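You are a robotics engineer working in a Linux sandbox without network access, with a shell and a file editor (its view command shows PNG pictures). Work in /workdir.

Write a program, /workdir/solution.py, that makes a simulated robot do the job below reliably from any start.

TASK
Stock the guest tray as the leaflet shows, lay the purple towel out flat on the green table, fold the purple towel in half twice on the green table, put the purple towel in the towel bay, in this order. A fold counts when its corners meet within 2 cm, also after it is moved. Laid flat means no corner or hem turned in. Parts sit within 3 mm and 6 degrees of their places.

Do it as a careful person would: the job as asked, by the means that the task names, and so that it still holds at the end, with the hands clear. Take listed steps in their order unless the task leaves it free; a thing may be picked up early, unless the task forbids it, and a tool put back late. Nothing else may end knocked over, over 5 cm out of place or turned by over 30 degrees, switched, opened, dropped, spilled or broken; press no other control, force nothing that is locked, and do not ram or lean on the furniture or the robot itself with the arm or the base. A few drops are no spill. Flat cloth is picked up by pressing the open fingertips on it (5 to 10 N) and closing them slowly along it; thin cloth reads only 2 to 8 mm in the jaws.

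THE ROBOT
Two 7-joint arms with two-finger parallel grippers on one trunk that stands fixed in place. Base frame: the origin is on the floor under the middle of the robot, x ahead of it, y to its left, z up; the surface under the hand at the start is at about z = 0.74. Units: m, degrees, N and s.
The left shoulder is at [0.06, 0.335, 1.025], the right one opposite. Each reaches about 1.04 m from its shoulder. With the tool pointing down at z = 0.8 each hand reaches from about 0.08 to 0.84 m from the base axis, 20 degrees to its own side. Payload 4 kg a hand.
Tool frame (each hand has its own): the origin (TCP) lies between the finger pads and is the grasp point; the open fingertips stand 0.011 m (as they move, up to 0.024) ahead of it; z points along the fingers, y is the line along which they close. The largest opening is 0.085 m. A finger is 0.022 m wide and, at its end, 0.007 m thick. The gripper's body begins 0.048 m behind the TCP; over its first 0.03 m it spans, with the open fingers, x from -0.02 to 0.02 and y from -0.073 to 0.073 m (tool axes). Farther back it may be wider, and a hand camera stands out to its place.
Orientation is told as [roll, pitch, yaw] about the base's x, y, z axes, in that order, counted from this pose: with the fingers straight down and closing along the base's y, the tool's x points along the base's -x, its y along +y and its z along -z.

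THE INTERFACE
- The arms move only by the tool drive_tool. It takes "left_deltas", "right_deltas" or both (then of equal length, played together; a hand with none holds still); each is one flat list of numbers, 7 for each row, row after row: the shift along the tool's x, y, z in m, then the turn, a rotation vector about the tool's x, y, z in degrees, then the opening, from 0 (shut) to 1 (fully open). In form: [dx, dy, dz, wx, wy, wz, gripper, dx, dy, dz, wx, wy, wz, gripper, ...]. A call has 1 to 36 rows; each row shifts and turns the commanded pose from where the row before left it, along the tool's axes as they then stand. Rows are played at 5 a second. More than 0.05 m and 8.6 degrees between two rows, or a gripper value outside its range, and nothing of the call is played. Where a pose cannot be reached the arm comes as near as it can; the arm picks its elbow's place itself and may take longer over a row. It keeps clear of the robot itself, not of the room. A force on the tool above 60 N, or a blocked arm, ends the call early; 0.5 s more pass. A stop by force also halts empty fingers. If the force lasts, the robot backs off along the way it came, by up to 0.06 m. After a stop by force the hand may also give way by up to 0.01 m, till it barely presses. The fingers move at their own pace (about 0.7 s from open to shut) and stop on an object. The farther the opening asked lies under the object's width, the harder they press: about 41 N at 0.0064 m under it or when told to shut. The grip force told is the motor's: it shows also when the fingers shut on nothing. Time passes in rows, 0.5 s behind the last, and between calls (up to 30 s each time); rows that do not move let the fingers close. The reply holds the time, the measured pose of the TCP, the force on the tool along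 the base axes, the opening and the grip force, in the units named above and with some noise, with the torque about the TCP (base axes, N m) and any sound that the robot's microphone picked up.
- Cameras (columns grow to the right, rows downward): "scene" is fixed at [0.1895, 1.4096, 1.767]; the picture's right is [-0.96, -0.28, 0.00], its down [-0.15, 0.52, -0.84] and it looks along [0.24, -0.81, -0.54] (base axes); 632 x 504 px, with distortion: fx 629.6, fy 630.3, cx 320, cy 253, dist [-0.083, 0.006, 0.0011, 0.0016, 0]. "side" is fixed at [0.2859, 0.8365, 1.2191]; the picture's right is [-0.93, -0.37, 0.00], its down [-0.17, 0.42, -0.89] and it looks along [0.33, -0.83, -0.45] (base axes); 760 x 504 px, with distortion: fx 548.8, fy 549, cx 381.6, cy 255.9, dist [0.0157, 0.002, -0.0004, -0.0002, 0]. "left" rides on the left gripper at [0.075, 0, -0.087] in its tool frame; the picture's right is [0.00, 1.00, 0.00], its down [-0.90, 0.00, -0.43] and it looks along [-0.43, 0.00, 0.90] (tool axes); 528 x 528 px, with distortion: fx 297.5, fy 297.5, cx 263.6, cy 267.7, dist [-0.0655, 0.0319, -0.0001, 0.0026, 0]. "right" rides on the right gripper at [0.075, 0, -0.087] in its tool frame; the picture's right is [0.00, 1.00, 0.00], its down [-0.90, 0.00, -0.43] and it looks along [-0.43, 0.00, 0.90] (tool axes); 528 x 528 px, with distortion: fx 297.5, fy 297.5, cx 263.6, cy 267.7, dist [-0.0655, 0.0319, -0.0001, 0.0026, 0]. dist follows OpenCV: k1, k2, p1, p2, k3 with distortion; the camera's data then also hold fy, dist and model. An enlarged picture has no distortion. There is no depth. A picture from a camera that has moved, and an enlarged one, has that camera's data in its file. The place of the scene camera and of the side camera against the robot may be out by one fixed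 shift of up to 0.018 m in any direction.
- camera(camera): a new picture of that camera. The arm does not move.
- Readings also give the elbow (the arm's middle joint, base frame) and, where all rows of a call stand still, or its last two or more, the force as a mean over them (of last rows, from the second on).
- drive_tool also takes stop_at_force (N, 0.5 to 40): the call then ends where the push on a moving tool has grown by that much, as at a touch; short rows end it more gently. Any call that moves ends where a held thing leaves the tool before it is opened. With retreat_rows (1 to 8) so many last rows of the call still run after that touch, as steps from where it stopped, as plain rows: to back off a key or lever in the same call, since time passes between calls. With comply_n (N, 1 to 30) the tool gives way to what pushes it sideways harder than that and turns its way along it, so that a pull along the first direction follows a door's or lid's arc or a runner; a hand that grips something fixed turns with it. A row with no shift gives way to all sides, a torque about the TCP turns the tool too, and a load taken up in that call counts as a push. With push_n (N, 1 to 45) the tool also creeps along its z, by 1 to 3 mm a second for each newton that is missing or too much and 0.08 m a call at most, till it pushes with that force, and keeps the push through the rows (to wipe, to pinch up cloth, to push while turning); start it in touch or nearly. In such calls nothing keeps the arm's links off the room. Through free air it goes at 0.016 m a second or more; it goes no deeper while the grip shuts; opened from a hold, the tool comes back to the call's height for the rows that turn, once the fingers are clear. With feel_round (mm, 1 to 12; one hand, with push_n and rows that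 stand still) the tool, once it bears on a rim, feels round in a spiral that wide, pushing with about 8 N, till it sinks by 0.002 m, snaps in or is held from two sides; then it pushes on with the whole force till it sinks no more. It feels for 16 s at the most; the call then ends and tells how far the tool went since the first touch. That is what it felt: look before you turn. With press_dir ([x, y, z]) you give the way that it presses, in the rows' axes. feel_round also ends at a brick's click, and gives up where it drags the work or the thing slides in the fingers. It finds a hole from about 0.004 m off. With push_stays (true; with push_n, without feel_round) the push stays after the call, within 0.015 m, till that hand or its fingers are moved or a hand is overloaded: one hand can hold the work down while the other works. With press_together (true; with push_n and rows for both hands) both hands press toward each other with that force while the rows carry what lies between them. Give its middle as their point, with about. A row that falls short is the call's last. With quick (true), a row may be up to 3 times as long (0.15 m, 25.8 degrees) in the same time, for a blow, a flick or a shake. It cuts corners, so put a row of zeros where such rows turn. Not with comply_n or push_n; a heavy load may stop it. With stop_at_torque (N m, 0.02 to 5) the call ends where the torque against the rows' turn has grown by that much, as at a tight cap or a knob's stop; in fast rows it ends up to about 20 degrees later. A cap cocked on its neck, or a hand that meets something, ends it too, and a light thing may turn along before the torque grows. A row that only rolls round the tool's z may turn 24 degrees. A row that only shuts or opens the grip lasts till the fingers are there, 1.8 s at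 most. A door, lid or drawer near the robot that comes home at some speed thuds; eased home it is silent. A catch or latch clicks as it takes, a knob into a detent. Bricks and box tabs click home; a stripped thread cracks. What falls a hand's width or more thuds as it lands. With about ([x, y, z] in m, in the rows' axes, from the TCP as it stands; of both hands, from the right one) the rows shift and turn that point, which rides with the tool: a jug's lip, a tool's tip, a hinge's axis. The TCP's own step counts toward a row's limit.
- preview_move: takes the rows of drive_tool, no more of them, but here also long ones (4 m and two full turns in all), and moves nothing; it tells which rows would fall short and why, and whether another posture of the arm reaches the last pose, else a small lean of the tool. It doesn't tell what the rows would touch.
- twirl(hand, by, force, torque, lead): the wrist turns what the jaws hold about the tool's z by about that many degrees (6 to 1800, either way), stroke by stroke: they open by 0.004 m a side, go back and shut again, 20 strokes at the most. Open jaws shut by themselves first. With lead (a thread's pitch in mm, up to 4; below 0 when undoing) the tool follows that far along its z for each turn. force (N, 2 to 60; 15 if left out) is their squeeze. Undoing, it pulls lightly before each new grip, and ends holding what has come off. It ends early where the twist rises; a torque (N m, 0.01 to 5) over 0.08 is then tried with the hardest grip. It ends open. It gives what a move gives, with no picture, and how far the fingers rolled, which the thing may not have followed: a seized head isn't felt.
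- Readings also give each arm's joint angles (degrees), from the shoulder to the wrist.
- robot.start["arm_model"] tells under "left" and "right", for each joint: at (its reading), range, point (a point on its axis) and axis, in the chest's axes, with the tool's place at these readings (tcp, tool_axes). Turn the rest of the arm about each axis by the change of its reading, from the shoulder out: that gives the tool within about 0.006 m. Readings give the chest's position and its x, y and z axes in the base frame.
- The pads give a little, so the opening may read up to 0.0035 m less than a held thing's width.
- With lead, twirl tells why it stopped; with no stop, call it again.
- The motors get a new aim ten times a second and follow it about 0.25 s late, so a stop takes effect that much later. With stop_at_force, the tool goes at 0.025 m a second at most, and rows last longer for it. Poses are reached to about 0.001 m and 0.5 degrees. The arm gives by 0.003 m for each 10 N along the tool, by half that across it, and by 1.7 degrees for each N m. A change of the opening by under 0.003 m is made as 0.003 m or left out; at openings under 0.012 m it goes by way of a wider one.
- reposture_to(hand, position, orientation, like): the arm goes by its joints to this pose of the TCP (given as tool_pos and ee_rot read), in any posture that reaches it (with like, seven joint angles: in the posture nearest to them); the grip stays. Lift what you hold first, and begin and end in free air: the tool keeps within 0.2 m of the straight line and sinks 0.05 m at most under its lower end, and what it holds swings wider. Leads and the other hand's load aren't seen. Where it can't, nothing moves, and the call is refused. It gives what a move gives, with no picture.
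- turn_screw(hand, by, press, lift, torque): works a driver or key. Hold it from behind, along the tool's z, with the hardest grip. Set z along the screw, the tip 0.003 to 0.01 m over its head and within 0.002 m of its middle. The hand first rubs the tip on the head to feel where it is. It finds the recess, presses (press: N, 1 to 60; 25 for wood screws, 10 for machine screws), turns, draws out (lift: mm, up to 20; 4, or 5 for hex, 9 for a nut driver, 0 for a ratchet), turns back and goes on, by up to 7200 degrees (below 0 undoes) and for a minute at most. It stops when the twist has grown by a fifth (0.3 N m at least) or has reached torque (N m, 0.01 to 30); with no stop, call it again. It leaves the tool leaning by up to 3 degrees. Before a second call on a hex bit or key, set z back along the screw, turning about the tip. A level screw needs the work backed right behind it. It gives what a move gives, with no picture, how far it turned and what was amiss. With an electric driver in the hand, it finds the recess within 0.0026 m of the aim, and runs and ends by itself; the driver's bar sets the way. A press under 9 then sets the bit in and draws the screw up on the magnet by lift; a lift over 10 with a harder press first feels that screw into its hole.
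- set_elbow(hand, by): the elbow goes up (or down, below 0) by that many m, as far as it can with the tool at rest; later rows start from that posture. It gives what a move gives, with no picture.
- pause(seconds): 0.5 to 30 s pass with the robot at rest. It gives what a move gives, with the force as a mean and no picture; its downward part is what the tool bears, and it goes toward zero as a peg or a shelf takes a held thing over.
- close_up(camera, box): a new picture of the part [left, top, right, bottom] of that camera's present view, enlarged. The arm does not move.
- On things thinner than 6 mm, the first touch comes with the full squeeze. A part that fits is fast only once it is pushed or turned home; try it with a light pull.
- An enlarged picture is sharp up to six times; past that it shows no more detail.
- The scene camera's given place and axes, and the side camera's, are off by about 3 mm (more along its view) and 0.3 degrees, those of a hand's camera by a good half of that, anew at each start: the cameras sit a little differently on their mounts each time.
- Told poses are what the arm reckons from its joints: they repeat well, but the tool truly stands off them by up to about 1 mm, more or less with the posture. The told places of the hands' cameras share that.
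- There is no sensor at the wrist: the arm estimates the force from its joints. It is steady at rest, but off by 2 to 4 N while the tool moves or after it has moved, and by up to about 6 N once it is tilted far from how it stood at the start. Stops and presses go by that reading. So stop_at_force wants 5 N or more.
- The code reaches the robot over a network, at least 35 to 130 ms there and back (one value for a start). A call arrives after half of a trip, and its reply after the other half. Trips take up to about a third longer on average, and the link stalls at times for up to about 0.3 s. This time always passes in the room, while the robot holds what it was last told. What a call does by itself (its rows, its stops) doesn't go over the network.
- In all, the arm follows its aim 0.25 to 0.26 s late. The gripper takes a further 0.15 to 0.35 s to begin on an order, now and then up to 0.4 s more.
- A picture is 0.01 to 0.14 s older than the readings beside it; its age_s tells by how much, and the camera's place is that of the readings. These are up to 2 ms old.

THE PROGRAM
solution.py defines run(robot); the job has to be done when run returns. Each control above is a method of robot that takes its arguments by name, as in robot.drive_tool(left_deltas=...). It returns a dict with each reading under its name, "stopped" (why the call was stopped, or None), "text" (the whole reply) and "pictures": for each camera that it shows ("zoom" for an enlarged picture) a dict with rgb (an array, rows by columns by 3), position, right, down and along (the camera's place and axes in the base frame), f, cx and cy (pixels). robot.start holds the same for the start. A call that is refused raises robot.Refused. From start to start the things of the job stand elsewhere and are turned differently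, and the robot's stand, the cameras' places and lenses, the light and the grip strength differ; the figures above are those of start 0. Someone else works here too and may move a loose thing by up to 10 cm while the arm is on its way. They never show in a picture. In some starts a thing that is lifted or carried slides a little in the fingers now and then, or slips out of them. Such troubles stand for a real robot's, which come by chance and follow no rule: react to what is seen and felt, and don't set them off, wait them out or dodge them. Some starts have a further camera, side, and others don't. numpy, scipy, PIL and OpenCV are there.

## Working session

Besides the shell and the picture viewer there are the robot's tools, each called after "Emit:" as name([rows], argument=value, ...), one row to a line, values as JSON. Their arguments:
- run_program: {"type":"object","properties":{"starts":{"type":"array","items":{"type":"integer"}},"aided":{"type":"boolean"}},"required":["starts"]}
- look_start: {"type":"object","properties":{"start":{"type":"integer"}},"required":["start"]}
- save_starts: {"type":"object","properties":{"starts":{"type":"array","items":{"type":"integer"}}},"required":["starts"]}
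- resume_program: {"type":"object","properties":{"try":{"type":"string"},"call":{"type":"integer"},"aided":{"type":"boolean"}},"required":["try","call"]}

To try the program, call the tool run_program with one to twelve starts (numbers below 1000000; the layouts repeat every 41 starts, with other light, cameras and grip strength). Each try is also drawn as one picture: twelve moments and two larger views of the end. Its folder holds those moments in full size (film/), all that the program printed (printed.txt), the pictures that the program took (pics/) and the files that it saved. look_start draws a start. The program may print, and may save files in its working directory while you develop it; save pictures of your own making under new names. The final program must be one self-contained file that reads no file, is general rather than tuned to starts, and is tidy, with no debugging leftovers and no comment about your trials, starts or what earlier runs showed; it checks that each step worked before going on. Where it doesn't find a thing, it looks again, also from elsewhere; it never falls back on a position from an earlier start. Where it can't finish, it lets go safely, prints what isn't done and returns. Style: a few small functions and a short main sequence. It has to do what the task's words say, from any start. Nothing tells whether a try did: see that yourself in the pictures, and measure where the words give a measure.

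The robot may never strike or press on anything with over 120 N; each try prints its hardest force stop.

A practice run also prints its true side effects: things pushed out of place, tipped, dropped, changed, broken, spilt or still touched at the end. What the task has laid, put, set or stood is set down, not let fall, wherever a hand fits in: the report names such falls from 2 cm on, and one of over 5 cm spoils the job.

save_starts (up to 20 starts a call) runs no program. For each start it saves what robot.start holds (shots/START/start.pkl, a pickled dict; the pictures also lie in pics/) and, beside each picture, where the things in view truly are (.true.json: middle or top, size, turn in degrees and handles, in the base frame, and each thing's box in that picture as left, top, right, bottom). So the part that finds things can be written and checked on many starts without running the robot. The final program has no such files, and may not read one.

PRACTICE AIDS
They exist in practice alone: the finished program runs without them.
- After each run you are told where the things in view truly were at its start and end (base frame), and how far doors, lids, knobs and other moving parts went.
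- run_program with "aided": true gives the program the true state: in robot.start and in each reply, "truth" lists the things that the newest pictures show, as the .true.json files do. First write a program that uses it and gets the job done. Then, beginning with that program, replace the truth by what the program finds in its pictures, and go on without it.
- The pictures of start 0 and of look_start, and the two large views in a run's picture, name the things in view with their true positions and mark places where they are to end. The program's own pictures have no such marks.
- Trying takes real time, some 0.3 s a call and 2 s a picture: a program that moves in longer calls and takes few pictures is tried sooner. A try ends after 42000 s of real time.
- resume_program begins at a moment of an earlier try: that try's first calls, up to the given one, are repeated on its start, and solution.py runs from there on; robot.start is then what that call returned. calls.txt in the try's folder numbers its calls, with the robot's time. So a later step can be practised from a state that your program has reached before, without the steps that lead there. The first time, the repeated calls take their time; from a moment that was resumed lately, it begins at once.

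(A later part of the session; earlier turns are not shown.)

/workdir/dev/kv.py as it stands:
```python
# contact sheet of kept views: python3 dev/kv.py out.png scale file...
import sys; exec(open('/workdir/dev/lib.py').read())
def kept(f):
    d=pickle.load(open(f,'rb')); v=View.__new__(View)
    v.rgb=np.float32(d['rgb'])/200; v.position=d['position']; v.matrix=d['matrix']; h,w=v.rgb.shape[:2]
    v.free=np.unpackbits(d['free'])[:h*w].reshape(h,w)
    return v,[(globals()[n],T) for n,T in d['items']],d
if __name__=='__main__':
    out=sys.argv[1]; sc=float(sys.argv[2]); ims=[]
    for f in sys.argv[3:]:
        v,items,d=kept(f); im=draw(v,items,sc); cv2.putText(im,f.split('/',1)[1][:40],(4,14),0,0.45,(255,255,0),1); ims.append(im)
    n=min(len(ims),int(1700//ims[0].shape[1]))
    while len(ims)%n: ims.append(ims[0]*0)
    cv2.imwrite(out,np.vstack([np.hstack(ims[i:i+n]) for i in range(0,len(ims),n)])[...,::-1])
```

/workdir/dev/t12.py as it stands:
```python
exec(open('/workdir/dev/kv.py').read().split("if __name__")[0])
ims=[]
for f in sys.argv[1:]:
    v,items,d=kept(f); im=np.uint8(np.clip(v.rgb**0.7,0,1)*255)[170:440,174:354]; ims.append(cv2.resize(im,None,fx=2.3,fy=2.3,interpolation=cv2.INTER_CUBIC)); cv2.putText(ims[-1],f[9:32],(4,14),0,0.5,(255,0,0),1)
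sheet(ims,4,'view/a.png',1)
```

Emit:
run_program(starts=[3,4,6,10,11,20], aided=true)

```text
start 3: the program ran to its end; ended at 190 s after 101 calls; force stops 0; side effects: none; picture: runs/015_start3/film.png
truly, at the start (base frame, m): guest tray middle [0.574, -0.545, 0.753], turned -109.0 degrees; green rinsing cup middle [0.505, 0.255, 0.784], turned -90.0 degrees; green cup lid middle [0.304, 0.27, 0.758], turned 15.0 degrees; shampoo bottle middle [0.585, 0.14, 0.79], turned -90.0 degrees; body wash bottle middle [0.515, 0.14, 0.79], turned -90.0 degrees; white soap dish middle [0.3, 0.095, 0.754], turned 1.0 degrees; yellow soap bar middle [0.435, 0.155, 0.759], turned -90.0 degrees; toothbrush box middle [0.59, 0.275, 0.827], turned -90.0 degrees; toothbrush box middle [0.59, 0.215, 0.827], turned -90.0 degrees; purple towel middle [0.488, -0.156, 0.754], its own corners [[0.626, -0.046, 0.743], [0.385, 0.024, 0.744], [0.362, -0.267, 0.743], [0.555, -0.336, 0.758]], 62% lying open; green table top [0.67, -0.15, 0.74], turned -90.0 degrees; towel bay top [0.507, -0.522, 0.745], turned -109.0 degrees; grey parts board middle [0.47, 0.2, 0.753], turned -90.0 degrees; leaflet middle [0.837, -0.137, 0.873], turned -91.0 degrees
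truly, at the end (base frame, m): guest tray middle [0.574, -0.545, 0.753], turned -109.0 degrees; green rinsing cup middle [0.505, 0.255, 0.784], turned -90.0 degrees; green cup lid middle [0.304, 0.27, 0.758], turned 15.0 degrees; shampoo bottle middle [0.585, 0.14, 0.79], turned -90.0 degrees; body wash bottle middle [0.515, 0.14, 0.79], turned -90.0 degrees; white soap dish middle [0.3, 0.095, 0.754], turned 1.0 degrees; yellow soap bar middle [0.435, 0.155, 0.759], turned -90.0 degrees; toothbrush box middle [0.403, -0.156, 0.756], turned -113.0 degrees; toothbrush box middle [0.59, 0.215, 0.827], turned -90.0 degrees; purple towel middle [0.489, -0.157, 0.753], its own corners [[0.626, -0.046, 0.743], [0.393, 0.023, 0.745], [0.363, -0.269, 0.743], [0.555, -0.336, 0.757]], 61% lying open; green table top [0.67, -0.15, 0.74], turned -90.0 degrees; towel bay top [0.507, -0.522, 0.745], turned -109.0 degrees; grey parts board middle [0.47, 0.2, 0.753], turned -90.0 degrees
 494] update toothbrush box 0.76 [ 330.7 -124.9  755. ] yaw -84.3 tilt 87.0
[65 138 494] update toothbrush box 0.81 [588.2 213.9 745.8] yaw 90.5 tilt 0.4
[65 138 494] update soap dish 0.8 [298.8  93.7 741.2] yaw 0.4 tilt 0.6
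[65 138 494] update soap 0.9 [434.  154.3 747.6] yaw 90.3 tilt 1.6
[65 138 495] update shampoo 0.77 [584.4 139.1 746.9] yaw -4.7 tilt 0.3
[65 138 495] update body wash 0.79 [514.2 138.8 747.6] yaw -3.0 tilt 0.2
[66 138 517] relay toothbrush box right 2.81 [324. -40. 740.] yaw 0.0 tilt 0.0 grip [-16.6   0.  148.2] yaw -0.0 tilt 135.0
[68 150 528] close toothbrush box 0.63 [ 327.2 -118.2  733.4] yaw -12.6 tilt 70.8
[70 151 533] close toothbrush box 0.67 [ 316.3 -121.5  737.2] yaw -31.1 tilt 72.8
[73 157 547] grip toothbrush box 0.018 0.0135 0.0 [-0.7  1.5  2. ] r[-0.1  0.2 -0.1] [11.1, 49.8, -3.9, 86.7, -10.8, 68.5, -29.6]
Trouble: the fingers missed the toothbrush box
[86 171 583] update tray 0.88 [ 572.4 -545.4  739.3] yaw -109.1 tilt 0.2
[86 171 583] update board 0.71 [468.1 198.9 738.8] yaw 90.1 tilt 0.3
[86 171 583] update cup 0.84 [502.5 253.5 748.2] yaw -24.2 tilt 1.1
[86 171 584] update lid 0.75 [305.4 268.  746.4] yaw -2.9 tilt 9.1
[86 171 584] update toothbrush box 0.87 [ 329.6 -124.8  752.4] yaw 57.7 tilt 85.1
[86 171 584] update toothbrush box 0.82 [588.9 213.8 746.7] yaw 91.2 tilt 0.2
[86 171 585] update soap dish 0.8 [299.5  93.8 739.5] yaw 0.8 tilt 7.1
[86 171 585] update soap 0.91 [434.9 152.7 746.3] yaw 89.8 tilt 4.4
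[86 171 585] update shampoo 0.77 [584.8 139.2 747.5] yaw -6.7 tilt 0.5
[86 171 586] update body wash 0.78 [514.7 138.9 748.1] yaw 1.6 tilt 0.4
Trouble: neither hand can get at the toothbrush box
[100 187 629] update tray 0.88 [ 572.5 -545.3  738.8] yaw -109.1 tilt 0.1
[100 187 629] update board 0.71 [468.2 199.  738.6] yaw 90.1 tilt 0.4
[100 187 630] update cup 0.84 [502.6 253.4 747.8] yaw -27.1 tilt 1.0
[100 187 630] update lid 0.77 [305.  268.6 745.7] yaw -5.7 tilt 7.9
[100 187 630] update toothbrush box 0.87 [ 329.2 -124.6  752.7] yaw 58.2 tilt 85.3
[100 187 631] update toothbrush box 0.81 [588.8 213.9 746.1] yaw 90.6 tilt 0.2
[100 187 631] update soap dish 0.81 [298.2  93.9 741.5] yaw 1.0 tilt 0.6
[100 187 631] update soap 0.91 [434.3 153.1 746.8] yaw 90.2 tilt 3.8
[100 187 631] update shampoo 0.78 [584.6 139.5 747.5] yaw -5.2 tilt 0.5
[100 187 632] update body wash 0.77 [514.6 139.2 748. ] yaw 2.7 tilt 0.3
Trouble: neither hand can get at the toothbrush box
Not done: too many attempts
[101 187 643] end

start 4: the program ran to its end; ended at 197 s after 103 calls; force stops 0; side effects: guest brush0 broken; guest brush1 broken; picture: runs/015_start4/film.png
truly, at the start (base frame, m): guest tray middle [0.621, -0.445, 0.753], turned -69.0 degrees; green rinsing cup middle [0.562, 0.339, 0.784], turned -90.0 degrees; green cup lid middle [0.472, 0.338, 0.761], turned -90.0 degrees; shampoo bottle middle [0.642, 0.224, 0.79], turned -90.0 degrees; body wash bottle middle [0.572, 0.224, 0.79], turned -90.0 degrees; white soap dish middle [0.364, 0.195, 0.754], turned -160.0 degrees; yellow soap bar middle [0.492, 0.238, 0.759], turned -90.0 degrees; toothbrush box middle [0.647, 0.359, 0.827], turned -90.0 degrees; toothbrush box middle [0.647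, 0.299, 0.827], turned -90.0 degrees; purple towel middle [0.604, -0.063, 0.754], its own corners [[0.746, 0.042, 0.743], [0.507, 0.121, 0.744], [0.474, -0.17, 0.743], [0.664, -0.246, 0.758]], 63% lying open; green table top [0.72, -0.05, 0.74], turned -90.0 degrees; towel bay top [0.556, -0.47, 0.745], turned -69.0 degrees; grey parts board middle [0.527, 0.283, 0.753], turned -90.0 degrees
truly, at the end (base frame, m): guest tray middle [0.621, -0.445, 0.753], turned -69.0 degrees; green rinsing cup middle [0.562, 0.339, 0.784], turned -90.0 degrees; green cup lid middle [0.472, 0.338, 0.761], turned -90.0 degrees; shampoo bottle middle [0.642, 0.224, 0.79], turned -90.0 degrees; body wash bottle middle [0.572, 0.224, 0.79], turned -90.0 degrees; white soap dish middle [0.364, 0.195, 0.754], turned -160.0 degrees; yellow soap bar middle [0.492, 0.238, 0.759], turned -90.0 degrees; toothbrush box middle [0.838, -0.436, 0.766], turned -67.0 degrees; toothbrush box middle [0.759, -0.405, 0.825], turned -69.0 degrees; purple towel middle [0.604, -0.063, 0.754], its own corners [[0.746, 0.042, 0.743], [0.507, 0.121, 0.744], [0.474, -0.17, 0.743], [0.664, -0.246, 0.758]], 63% lying open; green table top [0.72, -0.05, 0.74], turned -90.0 degrees; towel bay top [0.556, -0.47, 0.745], turned -69.0 degrees; grey parts board middle [0.527, 0.283, 0.753], turned -90.0 degrees
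ox [0.838, -0.436, 0.766] -67.0 104
[60 120 355] stopped: the right hand fell short
Trouble: the right hand fell short
[74 138 398] update tray 0.85 [ 620.4 -445.   739.2] yaw -69.2 tilt 0.1
[74 138 398] update board 0.8 [526.6 283.4 738. ] yaw 90.4 tilt 0.1
[74 138 398] update cup 0.8 [571.2 350.4 745.1] yaw 1.4 tilt 12.2
[74 138 399] update lid 0.82 [471.7 337.9 748.8] yaw 17.7 tilt 1.0
[74 138 399] update toothbrush box 0.6 [ 761.3 -404.6  743.9] yaw -74.4 tilt 0.2
[74 138 408] update toothbrush box 0.55 [ 768.6 -474.2  771.5] yaw -95.5 tilt 100.9
[74 138 408] update soap dish 0.81 [364.4 194.4 746. ] yaw 19.8 tilt 3.2
[74 138 408] update soap 0.95 [492.8 238.3 747.4] yaw 90.5 tilt 1.0
[74 138 409] update shampoo 0.76 [641.6 224.7 746.9] yaw -0.4 tilt 0.7
[74 138 409] update body wash 0.72 [572.5 223.8 747.7] yaw 4.6 tilt 0.1
Trouble: neither hand can get at the toothbrush box
[88 162 466] update tray 0.84 [ 620.1 -444.7  739.7] yaw -69.2 tilt 0.1
[88 162 466] update board 0.81 [526.5 283.5 737.6] yaw 90.4 tilt 0.1
[88 162 466] update cup 0.81 [570.6 350.6 744.5] yaw 5.0 tilt 11.8
[88 162 467] update lid 0.81 [471.5 338.  748.7] yaw 22.1 tilt 0.8
[88 162 475] update toothbrush box 0.6 [ 757.3 -404.9  745.3] yaw 105.3 tilt 0.9
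[88 162 475] update toothbrush box 0.65 [ 775.2 -465.8  781.7] yaw -96.4 tilt 107.3
[88 162 475] update soap dish 0.81 [364.3 194.5 745.3] yaw 19.8 tilt 3.4
[88 162 476] update soap 0.95 [492.7 238.7 747.5] yaw 90.6 tilt 1.7
[88 162 476] update shampoo 0.75 [639.9 224.8 746.7] yaw -0.8 tilt 1.9
[88 162 476] update body wash 0.73 [572.4 224.  747.5] yaw 3.2 tilt 0.1
Trouble: neither hand can get at the toothbrush box
[102 186 528] update tray 0.85 [ 620.3 -445.1  739.3] yaw -69.2 tilt 0.0
[102 186 528] update board 0.81 [526.5 283.5 737.6] yaw 90.4 tilt 0.1
[102 186 529] update cup 0.8 [570.3 351.9 744.3] yaw 17.0 tilt 12.4
[102 186 529] update lid 0.81 [471.6 338.  748.7] yaw 30.5 tilt 0.4
[102 186 537] update toothbrush box 0.6 [ 759.1 -404.9  744.4] yaw 105.8 tilt 0.9
[102 186 538] update toothbrush box 0.64 [ 773.8 -466.4  782.3] yaw -96.6 tilt 107.1
[102 186 538] update soap dish 0.81 [364.3 194.5 745.3] yaw 19.5 tilt 3.5
[102 186 538] update soap 0.95 [492.7 238.6 747.2] yaw 90.5 tilt 1.4
[102 186 538] update shampoo 0.75 [643.4 224.4 746.7] yaw 0.5 tilt 0.7
[102 186 539] update body wash 0.72 [572.3 223.9 747.7] yaw 5.6 tilt 0.1
Trouble: neither hand can get at the toothbrush box
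Not done: too many attempts
[103 186 560] end

start 6: the program ran to its end; ended at 326 s after 155 calls; force stops 0; side effects: none; picture: runs/015_start6/film.png
truly, at the start (base frame, m): guest tray middle [0.564, -0.446, 0.753], turned -89.0 degrees; green rinsing cup middle [0.519, 0.276, 0.784], turned -92.0 degrees; green cup lid middle [0.429, 0.279, 0.761], turned -92.0 degrees; shampoo bottle middle [0.595, 0.158, 0.79], turned -92.0 degrees; body wash bottle middle [0.525, 0.161, 0.79], turned -92.0 degrees; white soap dish middle [0.325, 0.218, 0.755], turned 37.0 degrees; yellow soap bar middle [0.445, 0.179, 0.759], turned -92.0 degrees; toothbrush box middle [0.605, 0.293, 0.827], turned -92.0 degrees; toothbrush box middle [0.603, 0.233, 0.827], turned -92.0 degrees; purple towel middle [0.503, -0.072, 0.754], its own corners [[0.658, 0.013, 0.743], [0.428, 0.121, 0.746], [0.36, -0.159, 0.743], [0.538, -0.26, 0.758]], 63% lying open; green table top [0.67, -0.1, 0.74], turned -90.0 degrees; towel bay top [0.494, -0.447, 0.745], turned -89.0 degrees; grey parts board middle [0.482, 0.222, 0.753], turned -92.0 degrees; leaflet middle [0.818, -0.088, 0.873], turned -87.0 degrees
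truly, at the end (base frame, m): guest tray middle [0.563, -0.445, 0.753], turned -89.0 degrees; green rinsing cup middle [0.519, 0.276, 0.784], turned -92.0 degrees; green cup lid middle [0.429, 0.279, 0.761], turned -92.0 degrees; shampoo bottle middle [0.595, 0.158, 0.79], turned -92.0 degrees; body wash bottle middle [0.525, 0.161, 0.79], turned -92.0 degrees; white soap dish middle [0.325, 0.218, 0.755], turned 37.0 degrees; yellow soap bar middle [0.445, 0.179, 0.759], turned -92.0 degrees; toothbrush box middle [0.605, 0.293, 0.827], turned -92.0 degrees; toothbrush box middle [0.705, -0.455, 0.825], turned -89.0 degrees; purple towel middle [0.503, -0.072, 0.754], its own corners [[0.658, 0.013, 0.743], [0.428, 0.121, 0.746], [0.36, -0.159, 0.743], [0.538, -0.26, 0.758]], 63% lying open; green table top [0.67, -0.1, 0.74], turned -90.0 degrees; towel bay top [0.493, -0.447, 0.745], turned -89.0 degrees; grey parts board middle [0.482, 0.222, 0.753], turned -92.0 degrees; leaflet middle [0.818, -0.088, 0.873], turned -87.0 degrees
truly, parts that move: brown carton left bottom flap turns from 90 (shut) to 0 (open) degrees: 0 at the start, 0 to 0 on the way, 0 at the end; brown carton front bottom flap turns from 90 (shut) to 0 (open) degrees: 0 at the start, 0 to 0 on the way, 0 at the end; brown carton back bottom flap turns from 90 (shut) to 0 (open) degrees: 0 at the start, 0 to 0 on the way, 0 at the end
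3 271 861]    exp TRUE err [ 0.2  0.4 -0.3] yaw -89.0 tilt 0 z 0.857 fit [ 0.2  0.3 -0.5] y slid [ 0.2  0.3 -0.6] y
[123 271 861] tray 0.92 [ 562.8 -444.1  739.8] yaw -89.2 tilt 0.4 seat moved [1.5 1.5 0. ]
[125 274 871] lowered toothbrush box 21.2 [-0.1, -0.4, 0.1] [-17.3, 57.2, -21.3, 40.8, 18.1, 84.4, 94.4]
[126 290 933] felt -0.4 [-0.7 -0.3] stopped in row 5 (right hand): it sank and bears again, or is held from two sides; the commanded pose is now the measured one
[129 293 942] check toothbrush box 0.8 [4.1 0.5 0.1] yaw 0.3 tilt 1.2 TRUE err [-0.5 -1.7 -1.1] yaw -89.0 tilt 0 z 0.825
Trouble: the toothbrush box does not sit in its place
[142 304 970] update tray 0.87 [ 560.8 -445.4  740.3] yaw -89.1 tilt 0.5
[142 304 970] update board 0.72 [482.  222.4 737.5] yaw 87.7 tilt 0.0
[142 304 970] update cup 0.84 [518.1 275.7 746.4] yaw 0.9 tilt 1.1
[142 304 971] update lid 0.83 [429.6 279.6 747.4] yaw -1.8 tilt 1.2
[142 304 971] update toothbrush box 0.68 [ 701.6 -455.5  743.3] yaw -91.5 tilt 1.2
[142 304 971] update toothbrush box 0.79 [604.4 292.2 745.2] yaw 86.7 tilt 0.4
[142 304 972] update soap dish 0.82 [326.2 219.4 743.1] yaw 36.7 tilt 8.4
[142 304 972] update soap 0.92 [445.6 178.7 745.6] yaw 87.7 tilt 1.4
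[142 304 972] update shampoo 0.76 [595.3 157.3 745.9] yaw 2.6 tilt 0.3
[142 304 972] update body wash 0.77 [524.9 160.5 746.3] yaw 1.8 tilt 0.1
[143 304 979] seat toothbrush box 1.03 grip [  0.    0.  149.4] yaw 180.0 tilt 180.0
[145 310 985] close toothbrush box 0.8 [ 705.5 -457.5  744.2] yaw -89.2 tilt 0.9
[145 310 985]   level 0.77 [ 705.9 -457.6  740. ] yaw -88.3 tilt 0.0 TRUE err [-0.1 -2.6 -5. ] yaw -89.0 tilt 0 z 0.825
[148 317 998] grip toothbrush box 0.018 0.0175 23.6 [-0.6 -0.5 -0.7] r[ 0.  -0.1  0.1] [-17.2, 57.3, -18.5, 44.0, 15.9, 80.5, 94.9]
[150 318 1004] in hand toothbrush box 0.78 [1.8 0.  1.8] r[-0.   0.8  0. ] | slid 0.8 [1.6 0.1 2.8] r[-0.1  1.1  0. ] | servo [ 0.1 -0.4 -0.1] r[-0.1  0.1  0.2]
[150 318 1004]    exp TRUE err [-0.7 -0.9 -0.7] yaw -89.0 tilt 0 z 0.858 fit [-0.7 -0.1 -2.5] y slid [-0.7 -0.7 -3.5] y
[150 318 1004] tray 0.92 [ 562.1 -443.9  740. ] yaw -89.1 tilt 0.4 seat moved [ 1.3  1.4 -0.2]
[152 323 1018] lowered toothbrush box -0.8 [-0.2, -0.9, 5.2] [-16.9, 57.4, -19.2, 43.9, 17.1, 80.8, 94.5]
[155 326 1029] check toothbrush box 0.79 [4.4 0.6 0. ] yaw 0.0 tilt 1.3 TRUE err [ 0.  -1.4 -1.1] yaw -89.0 tilt 0 z 0.825
Trouble: the toothbrush box does not sit in its place
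Not done: too many attempts
[155 326 1029] end

start 10: the program ran to its end; ended at 564 s after 251 calls; force stops 0; side effects: none; picture: runs/015_start10/film.png
truly, at the start (base frame, m): guest tray middle [0.731, -0.587, 0.753], turned 29.0 degrees; green rinsing cup middle [0.409, 0.241, 0.784], turned 68.0 degrees; green cup lid middle [0.501, 0.226, 0.761], turned -89.0 degrees; shampoo bottle middle [0.674, 0.116, 0.79], turned -89.0 degrees; body wash bottle middle [0.604, 0.114, 0.79], turned -89.0 degrees; white soap dish middle [0.42, 0.127, 0.756], turned -46.0 degrees; yellow soap bar middle [0.524, 0.127, 0.759], turned -89.0 degrees; toothbrush box middle [0.675, 0.251, 0.827], turned -89.0 degrees; toothbrush box middle [0.677, 0.191, 0.827], turned -89.0 degrees; purple towel middle [0.646, -0.116, 0.754], its own corners [[0.778, 0.001, 0.743], [0.534, 0.058, 0.744], [0.526, -0.233, 0.743], [0.722, -0.293, 0.758]], 63% lying open; green table top [0.77, -0.15, 0.74], turned -90.0 degrees; towel bay top [0.765, -0.649, 0.745], turned 29.0 degrees; grey parts board middle [0.557, 0.173, 0.753], turned -89.0 degrees
truly, at the end (base frame, m): guest tray middle [0.732, -0.586, 0.753], turned 29.0 degrees; green rinsing cup middle [0.409, 0.241, 0.784], turned 68.0 degrees; green cup lid middle [0.501, 0.226, 0.761], turned -89.0 degrees; shampoo bottle middle [0.674, 0.116, 0.79], turned -89.0 degrees; body wash bottle middle [0.604, 0.114, 0.79], turned -89.0 degrees; white soap dish middle [0.42, 0.127, 0.756], turned -46.0 degrees; yellow soap bar middle [0.524, 0.127, 0.759], turned -89.0 degrees; toothbrush box middle [0.725, -0.427, 0.825], turned 29.0 degrees; toothbrush box middle [0.672, -0.455, 0.825], turned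 -151.0 degrees; purple towel middle [0.646, -0.116, 0.754], its own corners [[0.778, 0.001, 0.743], [0.534, 0.058, 0.744], [0.526, -0.233, 0.743], [0.722, -0.293, 0.758]], 63% lying open; green table top [0.77, -0.15, 0.74], turned -90.0 degrees; towel bay top [0.766, -0.647, 0.745], turned 29.0 degrees; leaflet middle [0.935, -0.095, 0.873], turned -76.0 degrees; grey parts board middle [0.557, 0.173, 0.753], turned -89.0 degrees
94.3, -128.9]
[217 500 1545] felt 19.8 [-0.4  1. ] None
[218 502 1549] stopped: the right hand fell short
Trouble: the right hand fell short
[223 508 1567] in hand toothbrush box 0.53 [-3.  -0.4  1.5] r[-0.  -0.3  0. ] | slid 0.54 [-6.2 -0.7 12.2] r[ 0.1 -0.5 -0. ] | servo [0.1 0.  1. ] r[0.2 0.1 0.1]
[223 508 1567]    exp TRUE err [-1.  -0.3 -2. ] yaw -151.0 tilt 1 z 0.843 fit [ 1.4  0.5 -3.6] y slid [  3.9   1.7 -14.3
[225 511 1577] set down -3.3 [-0.2, 0.8, 3.4]
[237 529 1615] update tray 0.81 [ 728.1 -587.5  739.3] yaw 28.9 tilt 0.5
[237 529 1615] update board 0.74 [557.2 172.  737.7] yaw 91.4 tilt 0.4
[237 529 1616] update cup 0.76 [408.2 239.6 747.8] yaw -20.3 tilt 0.4
[237 529 1616] update lid 0.82 [500.6 225.6 748.5] yaw -19.0 tilt 0.8
[237 529 1616] update toothbrush box 0.67 [ 667.  -455.1  744.6] yaw 31.4 tilt 1.3
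[237 529 1617] update toothbrush box 0.78 [ 464.9 -169.2  738. ] yaw 24.8 tilt 0.2
[237 529 1617] update soap dish 0.78 [420.5 127.2 746.3] yaw 133.8 tilt 6.0
[237 529 1617] update soap 0.93 [524.1 125.9 746.3] yaw 91.6 tilt 1.4
[237 529 1617] update shampoo 0.73 [673.3 114.8 745. ] yaw 5.8 tilt 1.1
[237 529 1618] update body wash 0.82 [604.5 112.6 746. ] yaw 12.2 tilt 0.1
[238 529 1623] seat toothbrush box 1.41 grip [  0.    0.  149.4] yaw -0.0 tilt 180.0
[240 536 1631] close toothbrush box 0.85 [ 464.1 -168.3  735.4] yaw 28.4 tilt 0.3
[240 536 1631]   level 0.85 [ 465.3 -167.8  739.9] yaw 29.3 tilt 0.1 TRUE err [ 0.3  0.3 -0.1] yaw -151.0 tilt 0 z 0.82
[243 542 1644] grip toothbrush box 0.018 0.0173 22.3 [-0.7  0.1  0.9] r[-0.1  0.  -0.3] [41.1, 28.9, 27.9, 103.0, -16.5, 52.2, 23.6]
[245 549 1665] in hand toothbrush box 0.13 [-1.4 -0.4  1. ] r[0.4 0.1 0. ] | slid 0.22 [56.5 -2.9  3. ] r[-0. 16. -0.] | servo [-1.1  0.9  0.2] r[ 0.2  0.  -0.4]
[245 549 1665]    exp TRUE err [-1.  -1.3 -0.8] yaw 29.0 tilt 0 z 0.858 fit [ 0.2 -0.5 -1.8] y slid [23.4  9.3 26.3] y
[245 549 1665] tray 0.88 [ 729.2 -587.5  739.2] yaw 28.9 tilt 0.5 seat moved [ 1.1  0.  -0.2]
[247 552 1673] lowered toothbrush box 20.9 [-1.1, 0.0, 0.6] [5.9, 64.5, 60.3, 35.8, -51.6, 95.3, -126.0]
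[248 562 1709] felt -0.2 [0.2 3.6] stopped in row 5 (right hand): it sank and bears again, or is held from two sides; the commanded pose is now the measured one
[251 564 1718] check toothbrush box 0.68 [ 3.6 -0.4 -0.1] yaw 0.4 tilt 1.4 TRUE err [ 0.8 -0.2 -1. ] yaw 29.0 tilt 0 z 0.825
Trouble: the toothbrush box does not sit in its place
Not done: too many attempts
[251 564 1718] end

start 11: the program ran to its end; ended at 394 s after 187 calls; force stops 0; side effects: none; picture: runs/015_start11/film.png
truly, at the start (base frame, m): guest tray middle [0.508, -0.523, 0.753], turned -51.0 degrees; green rinsing cup middle [0.511, 0.314, 0.784], turned -91.0 degrees; green cup lid middle [0.421, 0.315, 0.761], turned -91.0 degrees; shampoo bottle middle [0.283, 0.321, 0.755], turned -89.0 degrees; body wash bottle middle [0.519, 0.199, 0.79], turned -91.0 degrees; white soap dish middle [0.327, 0.177, 0.756], turned -108.0 degrees; yellow soap bar middle [0.44, 0.215, 0.759], turned -91.0 degrees; toothbrush box middle [0.596, 0.333, 0.827], turned -91.0 degrees; toothbrush box middle [0.595, 0.273, 0.827], turned -91.0 degrees; purple towel middle [0.489, -0.127, 0.754], its own corners [[0.636, -0.029, 0.743], [0.401, 0.061, 0.744], [0.355, -0.228, 0.743], [0.541, -0.312, 0.758]], 63% lying open; green table top [0.67, -0.1, 0.74], turned -90.0 degrees; towel bay top [0.453, -0.567, 0.745], turned -51.0 degrees; grey parts board middle [0.475, 0.259, 0.753], turned -91.0 degrees; leaflet middle [0.841, -0.031, 0.873], turned -98.0 degrees
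truly, at the end (base frame, m): guest tray middle [0.507, -0.521, 0.753], turned -50.0 degrees; green rinsing cup middle [0.511, 0.314, 0.784], turned -91.0 degrees; green cup lid middle [0.421, 0.315, 0.761], turned -91.0 degrees; shampoo bottle middle [0.283, 0.321, 0.755], turned -89.0 degrees; body wash bottle middle [0.519, 0.199, 0.79], turned -91.0 degrees; white soap dish middle [0.521, -0.435, 0.769], turned 130.0 degrees; yellow soap bar middle [0.524, 0.088, 0.752], turned -61.0 degrees; toothbrush box middle [0.661, -0.486, 0.825], turned -51.0 degrees; toothbrush box middle [0.624, -0.441, 0.825], turned 130.0 degrees; purple towel middle [0.489, -0.127, 0.754], its own corners [[0.636, -0.029, 0.743], [0.401, 0.061, 0.744], [0.355, -0.228, 0.743], [0.541, -0.312, 0.758]], 63% lying open; green table top [0.67, -0.1, 0.74], turned -90.0 degrees; towel bay top [0.453, -0.566, 0.745], turned -50.0 degrees; grey parts board middle [0.475, 0.259, 0.753], turned -91.0 degrees; leaflet middle [0.841, -0.031, 0.873], turned -98.0 degrees
d 0.83 [-0.6 -0.2  0.7] r[ 0.  -0.9  0.3] | servo [-0.1  0.4  1. ] r[ 0.2 -0.2 -0.2]
[154 339 1028]    exp TRUE err [ 0.7 -0.  -0. ] yaw -105.0 tilt 1 z 0.77 fit [ 0.8  0.  -0.6] y slid [ 0.9  0.2 -0.8] y
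[156 342 1037] set down -0.2 [1.7, -1.1, 0.3]
[157 343 1040] seat soap dish 2.36 grip [ 0.   0.  28.5] yaw -0.0 tilt 180.0
[159 348 1050] close soap dish 0.89 [521.9  88.2 739. ] yaw 75.1 tilt 2.2
[159 348 1050]   level 0.89 [521.9  88.6 739.9] yaw 75.1 tilt 0.0 TRUE err [-1.1  0.6 -0.1] yaw -105.0 tilt 0 z 0.749
[162 354 1062] grip soap dish 0.05 0.05 18.7 [0.3 2.4 0.2] r[0.  0.  0.3] [58.9, 62.6, 39.3, 64.7, -38.4, 64.9, 55.2]
[164 360 1080] in hand soap dish 0.58 [-0.  -0.  -0.2] r[-0.  -0.5 -0. ] | slid 0.65 [ 7.4 -0.   3.5] r[ 0.  10.9  0. ] | servo [-0.1  0.2  0.2] r[0.  0.  0.2]
[164 360 1080]    exp TRUE err [-0.5  0.7 -0.9] yaw 130.0 tilt 0 z 0.788 fit [-0.4  0.6 -0.7] y slid [ 3.2 -3.7 -4.6] y
[164 360 1080] tray 0.79 [ 506.8 -521.1  739.7] yaw -50.2 tilt 0.3 seat moved [ 0.8 -1.2 -0.4]
[166 363 1091] lowered soap dish -1.3 [0.5, 0.3, 1.8] [23.9, 56.4, 63.4, 101.9, -58.1, 61.2, 11.2]
[169 366 1100] check soap dish 0.92 [ 0.7  0.8 -0.7] yaw -0.2 tilt 0.6 TRUE err [0.6 0.6 0.3] yaw 130.0 tilt 0 z 0.769
[170 366 1102] update soap 0.94 [441.2 210.9 746.4] yaw 88.6 tilt 7.6
[170 366 1102] relay soap left 0.74 [524.  88. 740.] yaw 120.0 tilt 0.0 grip [ 0.   0.  33.1] yaw -90.0 tilt 180.0
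[172 372 1113] close soap 0.96 [439.5 215.2 745.8] yaw 89.7 tilt 2.2
[172 372 1113]   level 0.96 [440.3 215.5 746.8] yaw 89.4 tilt 0.0 TRUE err [ 0.3  0.5 -0.2] yaw -91.0 tilt 0 z 0.759
[175 377 1124] grip soap 0.062 0.0622 18.0 [-0.5 -0.7  0.7] r[-0.4 -0.   0.3] [12.5, 36.2, -5.0, 115.7, 5.4, 28.2, -20.5]
[177 381 1135] in hand soap 0.96 [ 0.1 -0.2 -0. ] r[ 0.  -0.  -0.1] | slid 0.96 [-0.1 -0.2  0.2] r[ 0.1 -0.5 -0.1] | servo [-0.6 -0.7  0.6] r[-0.2 -0.1  0.3]
[177 381 1135]    exp TRUE err [ 0.1 -0.8 -0.6] yaw -61.0 tilt 0 z 0.774 fit [ 0.1 -0.6 -0.6] y slid [ 0.1 -0.6 -0.7] y
[179 384 1146] set down -0.7 [-1.0, -0.7, 1.3]
[180 386 1148] seat soap 2.2 grip [ 0.   0.  37.4] yaw 180.0 tilt 180.0
[181 389 1157] stopped: the left hand fell short
Trouble: the left hand fell short
[183 391 1160] stopped: the left hand fell short
Trouble: the left hand fell short
[185 393 1163] stopped: the left hand fell short
Trouble: the left hand fell short
[187 394 1166] stopped: the left hand fell short
Trouble: the left hand fell short
Not done: too many attempts
[187 394 1166] end

start 20: the program ran to its end; ended at 133 s after 82 calls; force stops 0; side effects: guest brush1 broken; picture: runs/015_start20/film.png
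truly, at the start (base frame, m): guest tray middle [0.583, -0.528, 0.753], turned -41.0 degrees; green rinsing cup middle [0.57, 0.322, 0.784], turned -94.0 degrees; green cup lid middle [0.48, 0.329, 0.761], turned -94.0 degrees; shampoo bottle middle [0.641, 0.201, 0.79], turned -94.0 degrees; body wash bottle middle [0.407, 0.26, 0.79], turned 80.0 degrees; white soap dish middle [0.367, 0.346, 0.754], turned 115.0 degrees; yellow soap bar middle [0.369, 0.209, 0.758], turned 6.0 degrees; toothbrush box middle [0.656, 0.336, 0.827], turned -94.0 degrees; toothbrush box middle [0.652, 0.276, 0.827], turned -94.0 degrees; purple towel middle [0.548, -0.073, 0.754], its own corners [[0.697, 0.021, 0.743], [0.465, 0.117, 0.744], [0.411, -0.17, 0.743], [0.594, -0.26, 0.758]], 63% lying open; green table top [0.72, -0.1, 0.74], turned -90.0 degrees; towel bay top [0.537, -0.58, 0.745], turned -41.0 degrees; grey parts board middle [0.531, 0.27, 0.753], turned -94.0 degrees
truly, at the end (base frame, m): guest tray middle [0.583, -0.528, 0.753], turned -41.0 degrees; green rinsing cup middle [0.57, 0.322, 0.784], turned -94.0 degrees; green cup lid middle [0.48, 0.329, 0.761], turned -94.0 degrees; shampoo bottle middle [0.641, 0.201, 0.79], turned -94.0 degrees; body wash bottle middle [0.407, 0.26, 0.79], turned 80.0 degrees; white soap dish middle [0.367, 0.346, 0.754], turned 115.0 degrees; yellow soap bar middle [0.369, 0.209, 0.758], turned 6.0 degrees; toothbrush box middle [0.656, 0.336, 0.827], turned -94.0 degrees; toothbrush box middle [0.673, -0.442, 0.846], turned 139.0 degrees; purple towel middle [0.548, -0.073, 0.754], its own corners [[0.697, 0.021, 0.743], [0.465, 0.117, 0.744], [0.411, -0.17, 0.743], [0.594, -0.26, 0.758]], 63% lying open; green table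 top [0.72, -0.1, 0.74], turned -90.0 degrees; towel bay top [0.537, -0.58, 0.745], turned -41.0 degrees; grey parts board middle [0.531, 0.27, 0.753], turned -94.0 degrees
x 0.71 [-0.4 -6.1 -0.1] yaw 0.7 tilt 0.5 TRUE err [  7.6   9.1 -20.9] yaw 139.0 tilt 0 z 0.846
Trouble: the toothbrush box does not sit in its place
[53 80 226] update tray 0.86 [ 582.1 -527.2  739.5] yaw -41.2 tilt 0.1
[53 80 226] update board 0.76 [527.9 270.5 739.2] yaw 85.6 tilt 0.2
[53 80 226] update cup 0.83 [574.1 330.6 746.8] yaw 7.0 tilt 8.1
[53 80 226] update lid 0.83 [477.7 329.2 749.6] yaw -0.0 tilt 1.1
[53 80 232] update toothbrush box 0.49 [1049.9   32.2  733.3] yaw -113.1 tilt 74.9
[53 80 233] update toothbrush box 0.79 [653.6 335.2 745.3] yaw 86.6 tilt 0.7
[53 80 233] update soap dish 0.83 [365.5 345.3 746.5] yaw 115.6 tilt 4.9
[53 80 233] update soap 0.94 [369.3 208.8 746.9] yaw 5.5 tilt 11.9
[53 80 234] update shampoo 0.78 [638.9 201.5 747.3] yaw 4.4 tilt 0.4
[53 80 234] update body wash 0.72 [404.3 260.  749.3] yaw 1.5 tilt 0.2
Trouble: neither hand can get at the toothbrush box
[67 101 283] update tray 0.86 [ 582.3 -527.3  739.1] yaw -41.2 tilt 0.1
[67 101 283] update board 0.76 [527.9 270.5 739. ] yaw 85.6 tilt 0.3
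[67 101 283] update cup 0.83 [574.4 330.4 746.9] yaw 6.5 tilt 8.2
[67 101 283] update lid 0.83 [477.6 329.2 749.8] yaw 0.9 tilt 1.0
[67 101 289] update toothbrush box 0.51 [1057.5   29.4  743.6] yaw -111.1 tilt 83.0
[67 101 290] update toothbrush box 0.79 [653.6 335.3 745.1] yaw 87.0 tilt 0.7
[67 101 290] update soap dish 0.81 [365.6 345.4 746.8] yaw 115.6 tilt 5.3
[67 101 290] update soap 0.95 [368.4 208.2 747.6] yaw 5.4 tilt 10.7
[67 101 291] update shampoo 0.79 [637.8 202.  746.9] yaw 5.3 tilt 0.8
[67 101 291] update body wash 0.74 [404.2 259.9 749.8] yaw 0.5 tilt 0.2
Trouble: neither hand can get at the toothbrush box
[81 123 341] update tray 0.86 [ 582.4 -527.4  739.1] yaw -41.2 tilt 0.1
[81 123 341] update board 0.76 [528.  270.3 739.3] yaw 85.6 tilt 0.4
[81 123 341] update cup 0.82 [573.6 330.2 747.3] yaw 13.0 tilt 7.9
[81 123 342] update lid 0.82 [477.8 328.8 750.2] yaw 0.4 tilt 1.1
[81 123 348] update toothbrush box 0.52 [1062.9   27.2  741.9] yaw -111.4 tilt 82.2
[81 123 349] update toothbrush box 0.79 [653.7 334.9 745.7] yaw 86.8 tilt 0.6
[81 123 349] update soap dish 0.82 [365.9 345.3 746.5] yaw 115.6 tilt 5.1
[81 123 349] update soap 0.94 [368.7 208.1 748.1] yaw 5.4 tilt 11.2
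[81 123 350] update shampoo 0.79 [638.8 201.2 747.7] yaw 5.2 tilt 0.5
[81 123 350] update body wash 0.72 [404.4 259.7 750.2] yaw -1.7 tilt 0.1
Trouble: neither hand can get at the toothbrush box
Not done: too many attempts
[82 123 371] end
```

```bash
cd /workdir; for s in 3 4 20; do echo "== $s"; grep -v "update\|  level" runs/015_start$s/printed.txt | cut -c1-215 | sed 's/toothbrush //g; s/  */ /g' | head -42; done
```

```text
== 3
[11 10 45] squeeze 0.004
[12 10 57] relay box left 0.3 [ 324. -120. 740.] yaw 75.0 tilt 0.0 grip [ 0. 0. 149.4] yaw 180.0 tilt 180.0
[14 20 64] close box 0.89 [590.8 278. 744.3] yaw 89.9 tilt 0.8
[17 25 75] grip box 0.018 0.0177 16.7 [0.1 0.2 1.8] r[-0.2 -0.1 -0.3] [13.7, 38.2, 13.5, 81.3, -9.4, 61.8, 91.2]
[19 30 90] in hand box 0.37 [-2.2 -0.1 1.4] r[ 0. 0.6 -0.1] | slid 0.4 [-4.8 -0.2 14.8] r[ 0. -0.8 -0. ] | servo [-0.1 0.1 0.6] r[-0.1 0.1 0.1]
[19 30 90] exp TRUE err [-0.2 -1. -1.6] yaw -105.0 tilt 0 z 0.843 fit [ 0.6 1.9 -3.1] y slid [ 0.8 2.6 -16.4
[21 33 99] set down -3.1 [-0.1, -0.4, 3.2]
[22 35 102] seat box 1.47 grip [ 0. 5.9 150.3] yaw 90.0 tilt 165.0
[24 39 112] close box 0.49 [ 316.7 -120.5 743. ] yaw 78.5 tilt 6.5
[27 44 127] grip box 0.024 0.0237 16.3 [0.3 0.2 0.6] r[-0.3 -0.1 -0. ] [21.7, 16.8, -36.5, 127.5, 39.0, 40.4, 77.9]
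[29 49 143] in hand box 0.9 [-0.7 -0.9 2. ] r[ 0.3 0.9 -0.1] | slid 0.9 [-0.8 -1.1 2.7] r[ 0.5 1.3 -0.1] | servo [0.5 1.9 2.7] r[-0.1 0.1 -0. ]
[29 49 143] exp TRUE err [-0.4 0.5 -0.1] yaw -110.0 tilt 0 z 0.855 fit [ 1.8 -0.7 -1.8] y slid [ 2.5 -0.9 -2.5] y
[29 49 143] tray 0.9 [ 573.2 -544.3 738.9] yaw -109.1 tilt 0.1 seat moved [ 1.5 1.5 -0.6]
[31 52 162] lowered box 19.6 [-0.5, -0.7, 0.8] [-35.0, 49.7, -26.0, 60.6, 22.5, 58.0, 171.4]
[32 69 240] felt 16.9 [-0.4 3.2] None
[35 71 248] in hand box 0.79 [-1.9 0.4 -1.3] r[-0.1 0.2 0.1] | slid 0.8 [-0.7 0.3 -2. ] r[-0. 0.5 0.1] | servo [ 3.9 -0.5 6.2] r[-0.7 0.8 -0.2]
[35 71 248] exp TRUE err [ 2.5 -0.5 -5. ] yaw -109.0 tilt 1 z 0.855 fit [ 4.3 -0.9 -3.3] y slid [ 3.3 -0.6 -2.9] y
[35 71 248] tray 0.89 [ 573.5 -544.2 738.9] yaw -109.1 tilt 0.1 seat moved [ 0.2 0.1 -0. ]
[37 74 257] lowered box 18.8 [-0.6, -0.9, -0.1] [-35.9, 49.9, -27.2, 60.9, 22.7, 58.5, 171.9]
[38 76 263] again 18.4
[39 93 330] felt 15.7 [-1. -0.6] None
[42 95 337] in hand box 0.6 [ 4.1 0.3 -1. ] r[-0. 0.1 0. ] | slid 0.75 [7.3 0.5 1.6] r[-0.2 1.7 0.1] | servo [ 3.4 -1.7 6.3] r[ 0.3 0.9 -0.3]
[42 95 337] exp TRUE err [ 6.3 -2. -6.1] yaw -109.0 tilt 3 z 0.856 fit [ 2.6 -0.4 -6.2] y slid [ 2.4 -0.4 -9.6] y
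[42 95 337] tray 0.91 [ 573.4 -544.5 738.7] yaw -109.1 tilt 0.0 seat moved [-0.1 -0.3 -0.4]
[44 98 347] lowered box 12.5 [-0.1, -1.0, 2.5] [-36.0, 49.5, -27.2, 63.0, 24.4, 55.6, 170.5]
[45 100 354] again 12.0
[46 118 420] felt 9.6 [-0.3 -3.1] None
Trouble: the box would not go into its seat
[52 126 446] in hand box 0.52 [ 4.7 -0.3 -0.5] r[ 0.2 0.4 -0.1] | slid 0.75 [ 3.2 0.1 12.6] r[-0.2 -3.5 0. ] | servo [ 2.2 -2.3 0.8] r[ 0.1 0.1 -0.5]
[52 126 446] exp TRUE err [ 6.3 -1.9 -13.4] yaw -108.0 tilt 4 z 0.854 fit [ 2.4 -0.6 -14.4 slid [ 2.4 -0.8 -26.5
[54 129 454] set down -5.8 [-0.4, -1.8, -0.7]
[55 130 457] TRUTH moved box [0.398, -0.149, 0.758] -110.0 84
[66 138 517] relay box right 2.81 [324. -40. 740.] yaw 0.0 tilt 0.0 grip [-16.6 0. 148.2] yaw -0.0 tilt 135.0
[68 150 528] close box 0.63 [ 327.2 -118.2 733.4] yaw -12.6 tilt 70.8
[70 151 533] close box 0.67 [ 316.3 -121.5 737.2] yaw -31.1 tilt 72.8
[73 157 547] grip box 0.018 0.0135 0.0 [-0.7 1.5 2. ] r[-0.1 0.2 -0.1] [11.1, 49.8, -3.9, 86.7, -10.8, 68.5, -29.6]
Trouble: the fingers missed the box
Trouble: neither hand can get at the box
Trouble: neither hand can get at the box
Not done: too many attempts
[101 187 643] end
== 4
[11 10 46] squeeze 0.018
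[12 10 59] relay box left 0.15 [428. -24. 740.] yaw 105.0 tilt 0.0 grip [ 0. 0. 149.4] yaw 180.0 tilt 180.0
[14 21 67] close box 0.85 [646.9 297.5 746.7] yaw 90.4 tilt 0.4
[17 27 78] grip box 0.018 0.0152 49.3 [-1.5 0.9 -0.2] r[ 0.1 -0. -0. ] [10.7, 44.8, 15.9, 68.0, -11.9, 68.6, 94.7]
[19 31 92] in hand box 0.46 [ 0.4 -2.3 0.1] r[ 0.2 -0.1 -0. ] | slid 0.63 [-17.1 -0. 14.3] r[ 0.1 -1.2 0. ] | servo [-0.6 -0.7 1. ] r[ 0.1 -0. -0.1]
[19 31 92] exp TRUE err [-0.4 0.8 1. ] yaw -75.0 tilt 0 z 0.84 fit [1.7 0.9 0.9] yaw slid [ -4.6 15.8 -13.3
[21 34 101] set down -5.0 [-1.6, -1.7, 0.6]
[22 35 103] seat box 2.22 grip [ 6.1 0. 150.7] yaw 180.0 tilt 165.0
[24 42 117] close box 0.61 [434.3 -17.6 741. ] yaw 105.7 tilt 8.1
[27 48 128] grip box 0.018 0.0147 50.5 [0.3 0.5 0.6] r[ 0.2 0.2 -0.3] [56.0, 36.7, 15.3, 87.7, 5.0, 63.6, -119.5]
[29 52 148] in hand box 0.47 [-0.8 1.7 0.4] r[-0. -0. -0.] | slid 0.47 [-1.1 -0.8 0.8] r[-0.3 -0. -0.1] | servo [-1.4 -0.2 1.4] r[-0.1 0.2 -0.2]
[29 52 148] exp TRUE err [ 0.3 -1.1 -0.4] yaw -69.0 tilt 0 z 0.856 fit [-1.5 -1.1 -0.9] y slid [ 1.1 0.2 -1.5] y
[29 52 148] tray 0.9 [ 621.2 -445.5 739.5] yaw -69.1 tilt 0.1 seat moved [ 0.8 -0.3 -0.1]
[31 55 158] lowered box 20.2 [-1.7, 1.5, 1.2] [5.0, 58.2, 16.0, 38.2, 0.3, 78.5, -66.2]
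[32 74 225] felt -0.4 [2.2 1.6] None
[35 76 234] check box 0.6 [-0.1 0.5 -0. ] yaw 0.2 tilt 0.4 TRUE err [-0.9 -0.6 -0.8] yaw -69.0 tilt 0 z 0.825
[36 76 236] relay box left 0.26 [428. -24. 740.] yaw 150.0 tilt 0.0 grip [ 0. 0. 149.4] yaw 180.0 tilt 180.0
[38 79 242] close box 0.85 [647.2 358.1 745.5] yaw 90.6 tilt 0.5
[41 84 252] grip box 0.018 0.0152 49.6 [-0.3 1. -0.2] r[ 0. 0.2 -0.1] [-9.1, 45.5, -12.4, 67.1, 9.2, 68.4, 85.9]
[43 89 267] in hand box 0.44 [-1.1 -2.3 0. ] r[ 0.2 -0.2 0. ] | slid 0.61 [-22.7 0.3 9.9] r[ 0.1 -4.5 0. ] | servo [-0.2 -0.1 -0.9] r[-0.1 0.1 0.1]
[43 89 267] exp TRUE err [ 0.9 0. -0.1] yaw -30.0 tilt 0 z 0.843 fit [ 1.3 2.2 -0.1] y slid [-13.4 7.9 -10.3
[45 92 278] set down -3.7 [-0.2, 0.3, 0.1]
[46 94 281] TRUTH moved box [0.449, -0.036, 0.82] -30.0 2
[46 94 281] seat box 2.73 grip [ 0. 5.9 150.3] yaw 90.0 tilt 165.0
[48 98 293] close box 0.85 [447.2 -33.6 740.9] yaw 146.2 tilt 0.3
[51 104 305] grip box 0.024 0.02 49.6 [-0.3 -0.4 5.6] r[ 0. -0.7 0.1] [44.0, 25.9, 14.9, 109.5, -24.2, 33.3, -135.9]
[53 110 324] in hand box 0.24 [ 0.9 -2. -0.2] r[-0.2 0. -0. ] | slid 0.48 [-27.9 0.1 14.1] r[ 0.3 -9.4 -0. ] | servo [0.1 0.5 7.5] r[-0.5 -0.8 -0. ]
[53 110 324] exp TRUE err [ 2.9 2.9 -5. ] yaw -69.0 tilt 1 z 0.855 fit [ 3. 0.5 -5. ] y slid [ 19.2 9.8 -12.2
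[53 110 324] tray 0.87 [ 620.8 -445. 739.5] yaw -69.1 tilt 0.1 seat moved [-0.4 0.5 0.1]
[55 111 331] in hand box 0.45 [-0.1 -0.5 0.3] r[ 0.4 0. -0. ] | slid 0.49 [24.8 0.1 10.4] r[ 0.2 10.3 0. ] | servo [-0.2 -0.2 7.1] r[-0.3 -0.8 0. ]
[55 111 331] exp TRUE err [ 17.1 8.5 -15.6] yaw -69.0 tilt 9 z 0.866 fit [ 17.3 8.6 -15.9 slid [ 8.3 5.7 -29.7
[55 111 331] tray 0.87 [ 620.9 -445.1 739.5] yaw -69.1 tilt 0.1 seat moved [ 0.1 -0.2 -0.1]
[57 115 342] lowered box 5.6 [-0.8, 2.1, 0.0] [-8.1, 66.9, 30.7, 19.2, -32.6, 92.3, -141.5]
[58 117 348] again 5.6
[59 118 352] TRUTH moved box [0.838, -0.436, 0.766] -67.0 104
[60 120 355] stopped: the right hand fell short
Trouble: the right hand fell short
Trouble: neither hand can get at the box
Trouble: neither hand can get at the box
Trouble: neither hand can get at the box
Not done: too many attempts
[103 186 560] end
== 20
[11 10 42] squeeze 0.018
[12 10 54] relay box left 0.11 [380. -44. 740.] yaw 75.0 tilt 0.0 grip [ 0. 0. 149.4] yaw 180.0 tilt 180.0
[14 20 61] close box 0.86 [650.5 273.6 746.5] yaw 85.4 tilt 0.6
[17 25 73] grip box 0.018 0.0155 39.0 [-0.5 -0. 1.1] r[-0.1 -0.3 -0.1] [12.6, 45.9, 15.1, 65.9, -11.2, 69.6, 96.6]
[19 29 88] in hand box 0.51 [-2.8 0. -0.1] r[ 0. -0.1 -0. ] | slid 0.64 [-15.9 0.1 6.5] r[ 0.3 -2.6 0. ] | servo [-1. 1.2 1.5] r[-0.1 -0.2 0.2]
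[19 29 88] exp TRUE err [ 0. -0.4 -1.5] yaw -105.0 tilt 0 z 0.842 fit [ 0.7 2.1 -1.4] y slid [ 2.8 11.6 -8. ] y
[21 32 98] set down -5.0 [-2.4, 0.5, 1.2]
[22 34 101] seat box 0.63 grip [ 0. 0. 149.] yaw -90.0 tilt 180.0
[24 38 112] close box 0.78 [374. -56.2 741.3] yaw 74.8 tilt 0.3
[27 44 122] grip box 0.024 0.0205 39.7 [-0.8 -0.2 -0.2] r[-0.2 -0.3 0.3] [39.7, 25.5, -1.5, 105.6, 0.6, 49.3, -57.7]
[29 49 141] in hand box 0.21 [ 2. -2.2 0.8] r[-0.1 -0.3 -0.1] | slid 0.3 [ 0.1 -1.9 4.4] r[-0. 0.4 -0.1] | servo [0.6 0.5 2.1] r[-0.2 0. 0.2]
[29 49 141] exp TRUE err [2.1 2.7 0.4] yaw 139.0 tilt 1 z 0.855 fit [ 2.2 -0.7 -0.4] y slid [ 3.8 1.7 -4. ] y
[29 49 141] tray 0.9 [ 583. -527.8 740.4] yaw -41.2 tilt 0.1 seat moved [ 0.8 -0.3 0.6]
[31 50 146] in hand box 0.48 [-0. -0. 0.4] r[ 0. 0.2 -0.1] | slid 0.7 [-14.7 1.7 12.1] r[ 0.1 -0.6 -0. ] | servo [1.2 0.4 2. ] r[-0.2 -0.2 0.1]
[31 50 146] exp TRUE err [ 3.6 1.1 -4.9] yaw 139.0 tilt 0 z 0.861 fit [ 3.8 1.3 -5.2] y slid [ 11.5 12.8 -16.9
[31 50 146] tray 0.9 [ 583.2 -527.6 740.6] yaw -41.1 tilt 0.1 seat moved [0.1 0.2 0.2]
[33 52 150] in hand box 0.25 [0. 0.3 0.4] r[-0.1 0.2 -0.1] | slid 0.31 [-1.7 0.1 10.4] r[ 0.4 -3.5 -0. ] | servo [1. 0.8 1.9] r[-0.1 -0.1 -0.1]
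[33 52 150] exp TRUE err [ 11.5 13.4 -16.6] yaw 139.0 tilt 1 z 0.873 fit [ 11.5 13.7 -17.1 slid [ 8.8 11.5 -27.2
[33 52 150] tray 0.88 [ 582.9 -527.5 740.5] yaw -41.2 tilt 0.1 seat moved [-0.3 0.1 -0.1]
[35 57 166] lowered box 4.3 [-0.3, 1.3, 1.7] [1.2, 51.1, 28.5, 54.3, -22.0, 79.4, -109.3]
[36 58 173] again 4.3
[39 61 182] check box 0.71 [-0.4 -6.1 -0.1] yaw 0.7 tilt 0.5 TRUE err [ 7.6 9.1 -20.9] yaw 139.0 tilt 0 z 0.846
Trouble: the box does not sit in its place
Trouble: neither hand can get at the box
Trouble: neither hand can get at the box
Trouble: neither hand can get at the box
Not done: too many attempts
[82 123 371] end
```

```bash
cd /workdir && python3 dev/t12.py runs/015_start3/v019* runs/015_start4/v0{19,53}* runs/015_start20/v0{19,29}* runs/015_start10/v{223,245}* runs/015_start3/v052*
```

```text
(no output)
```

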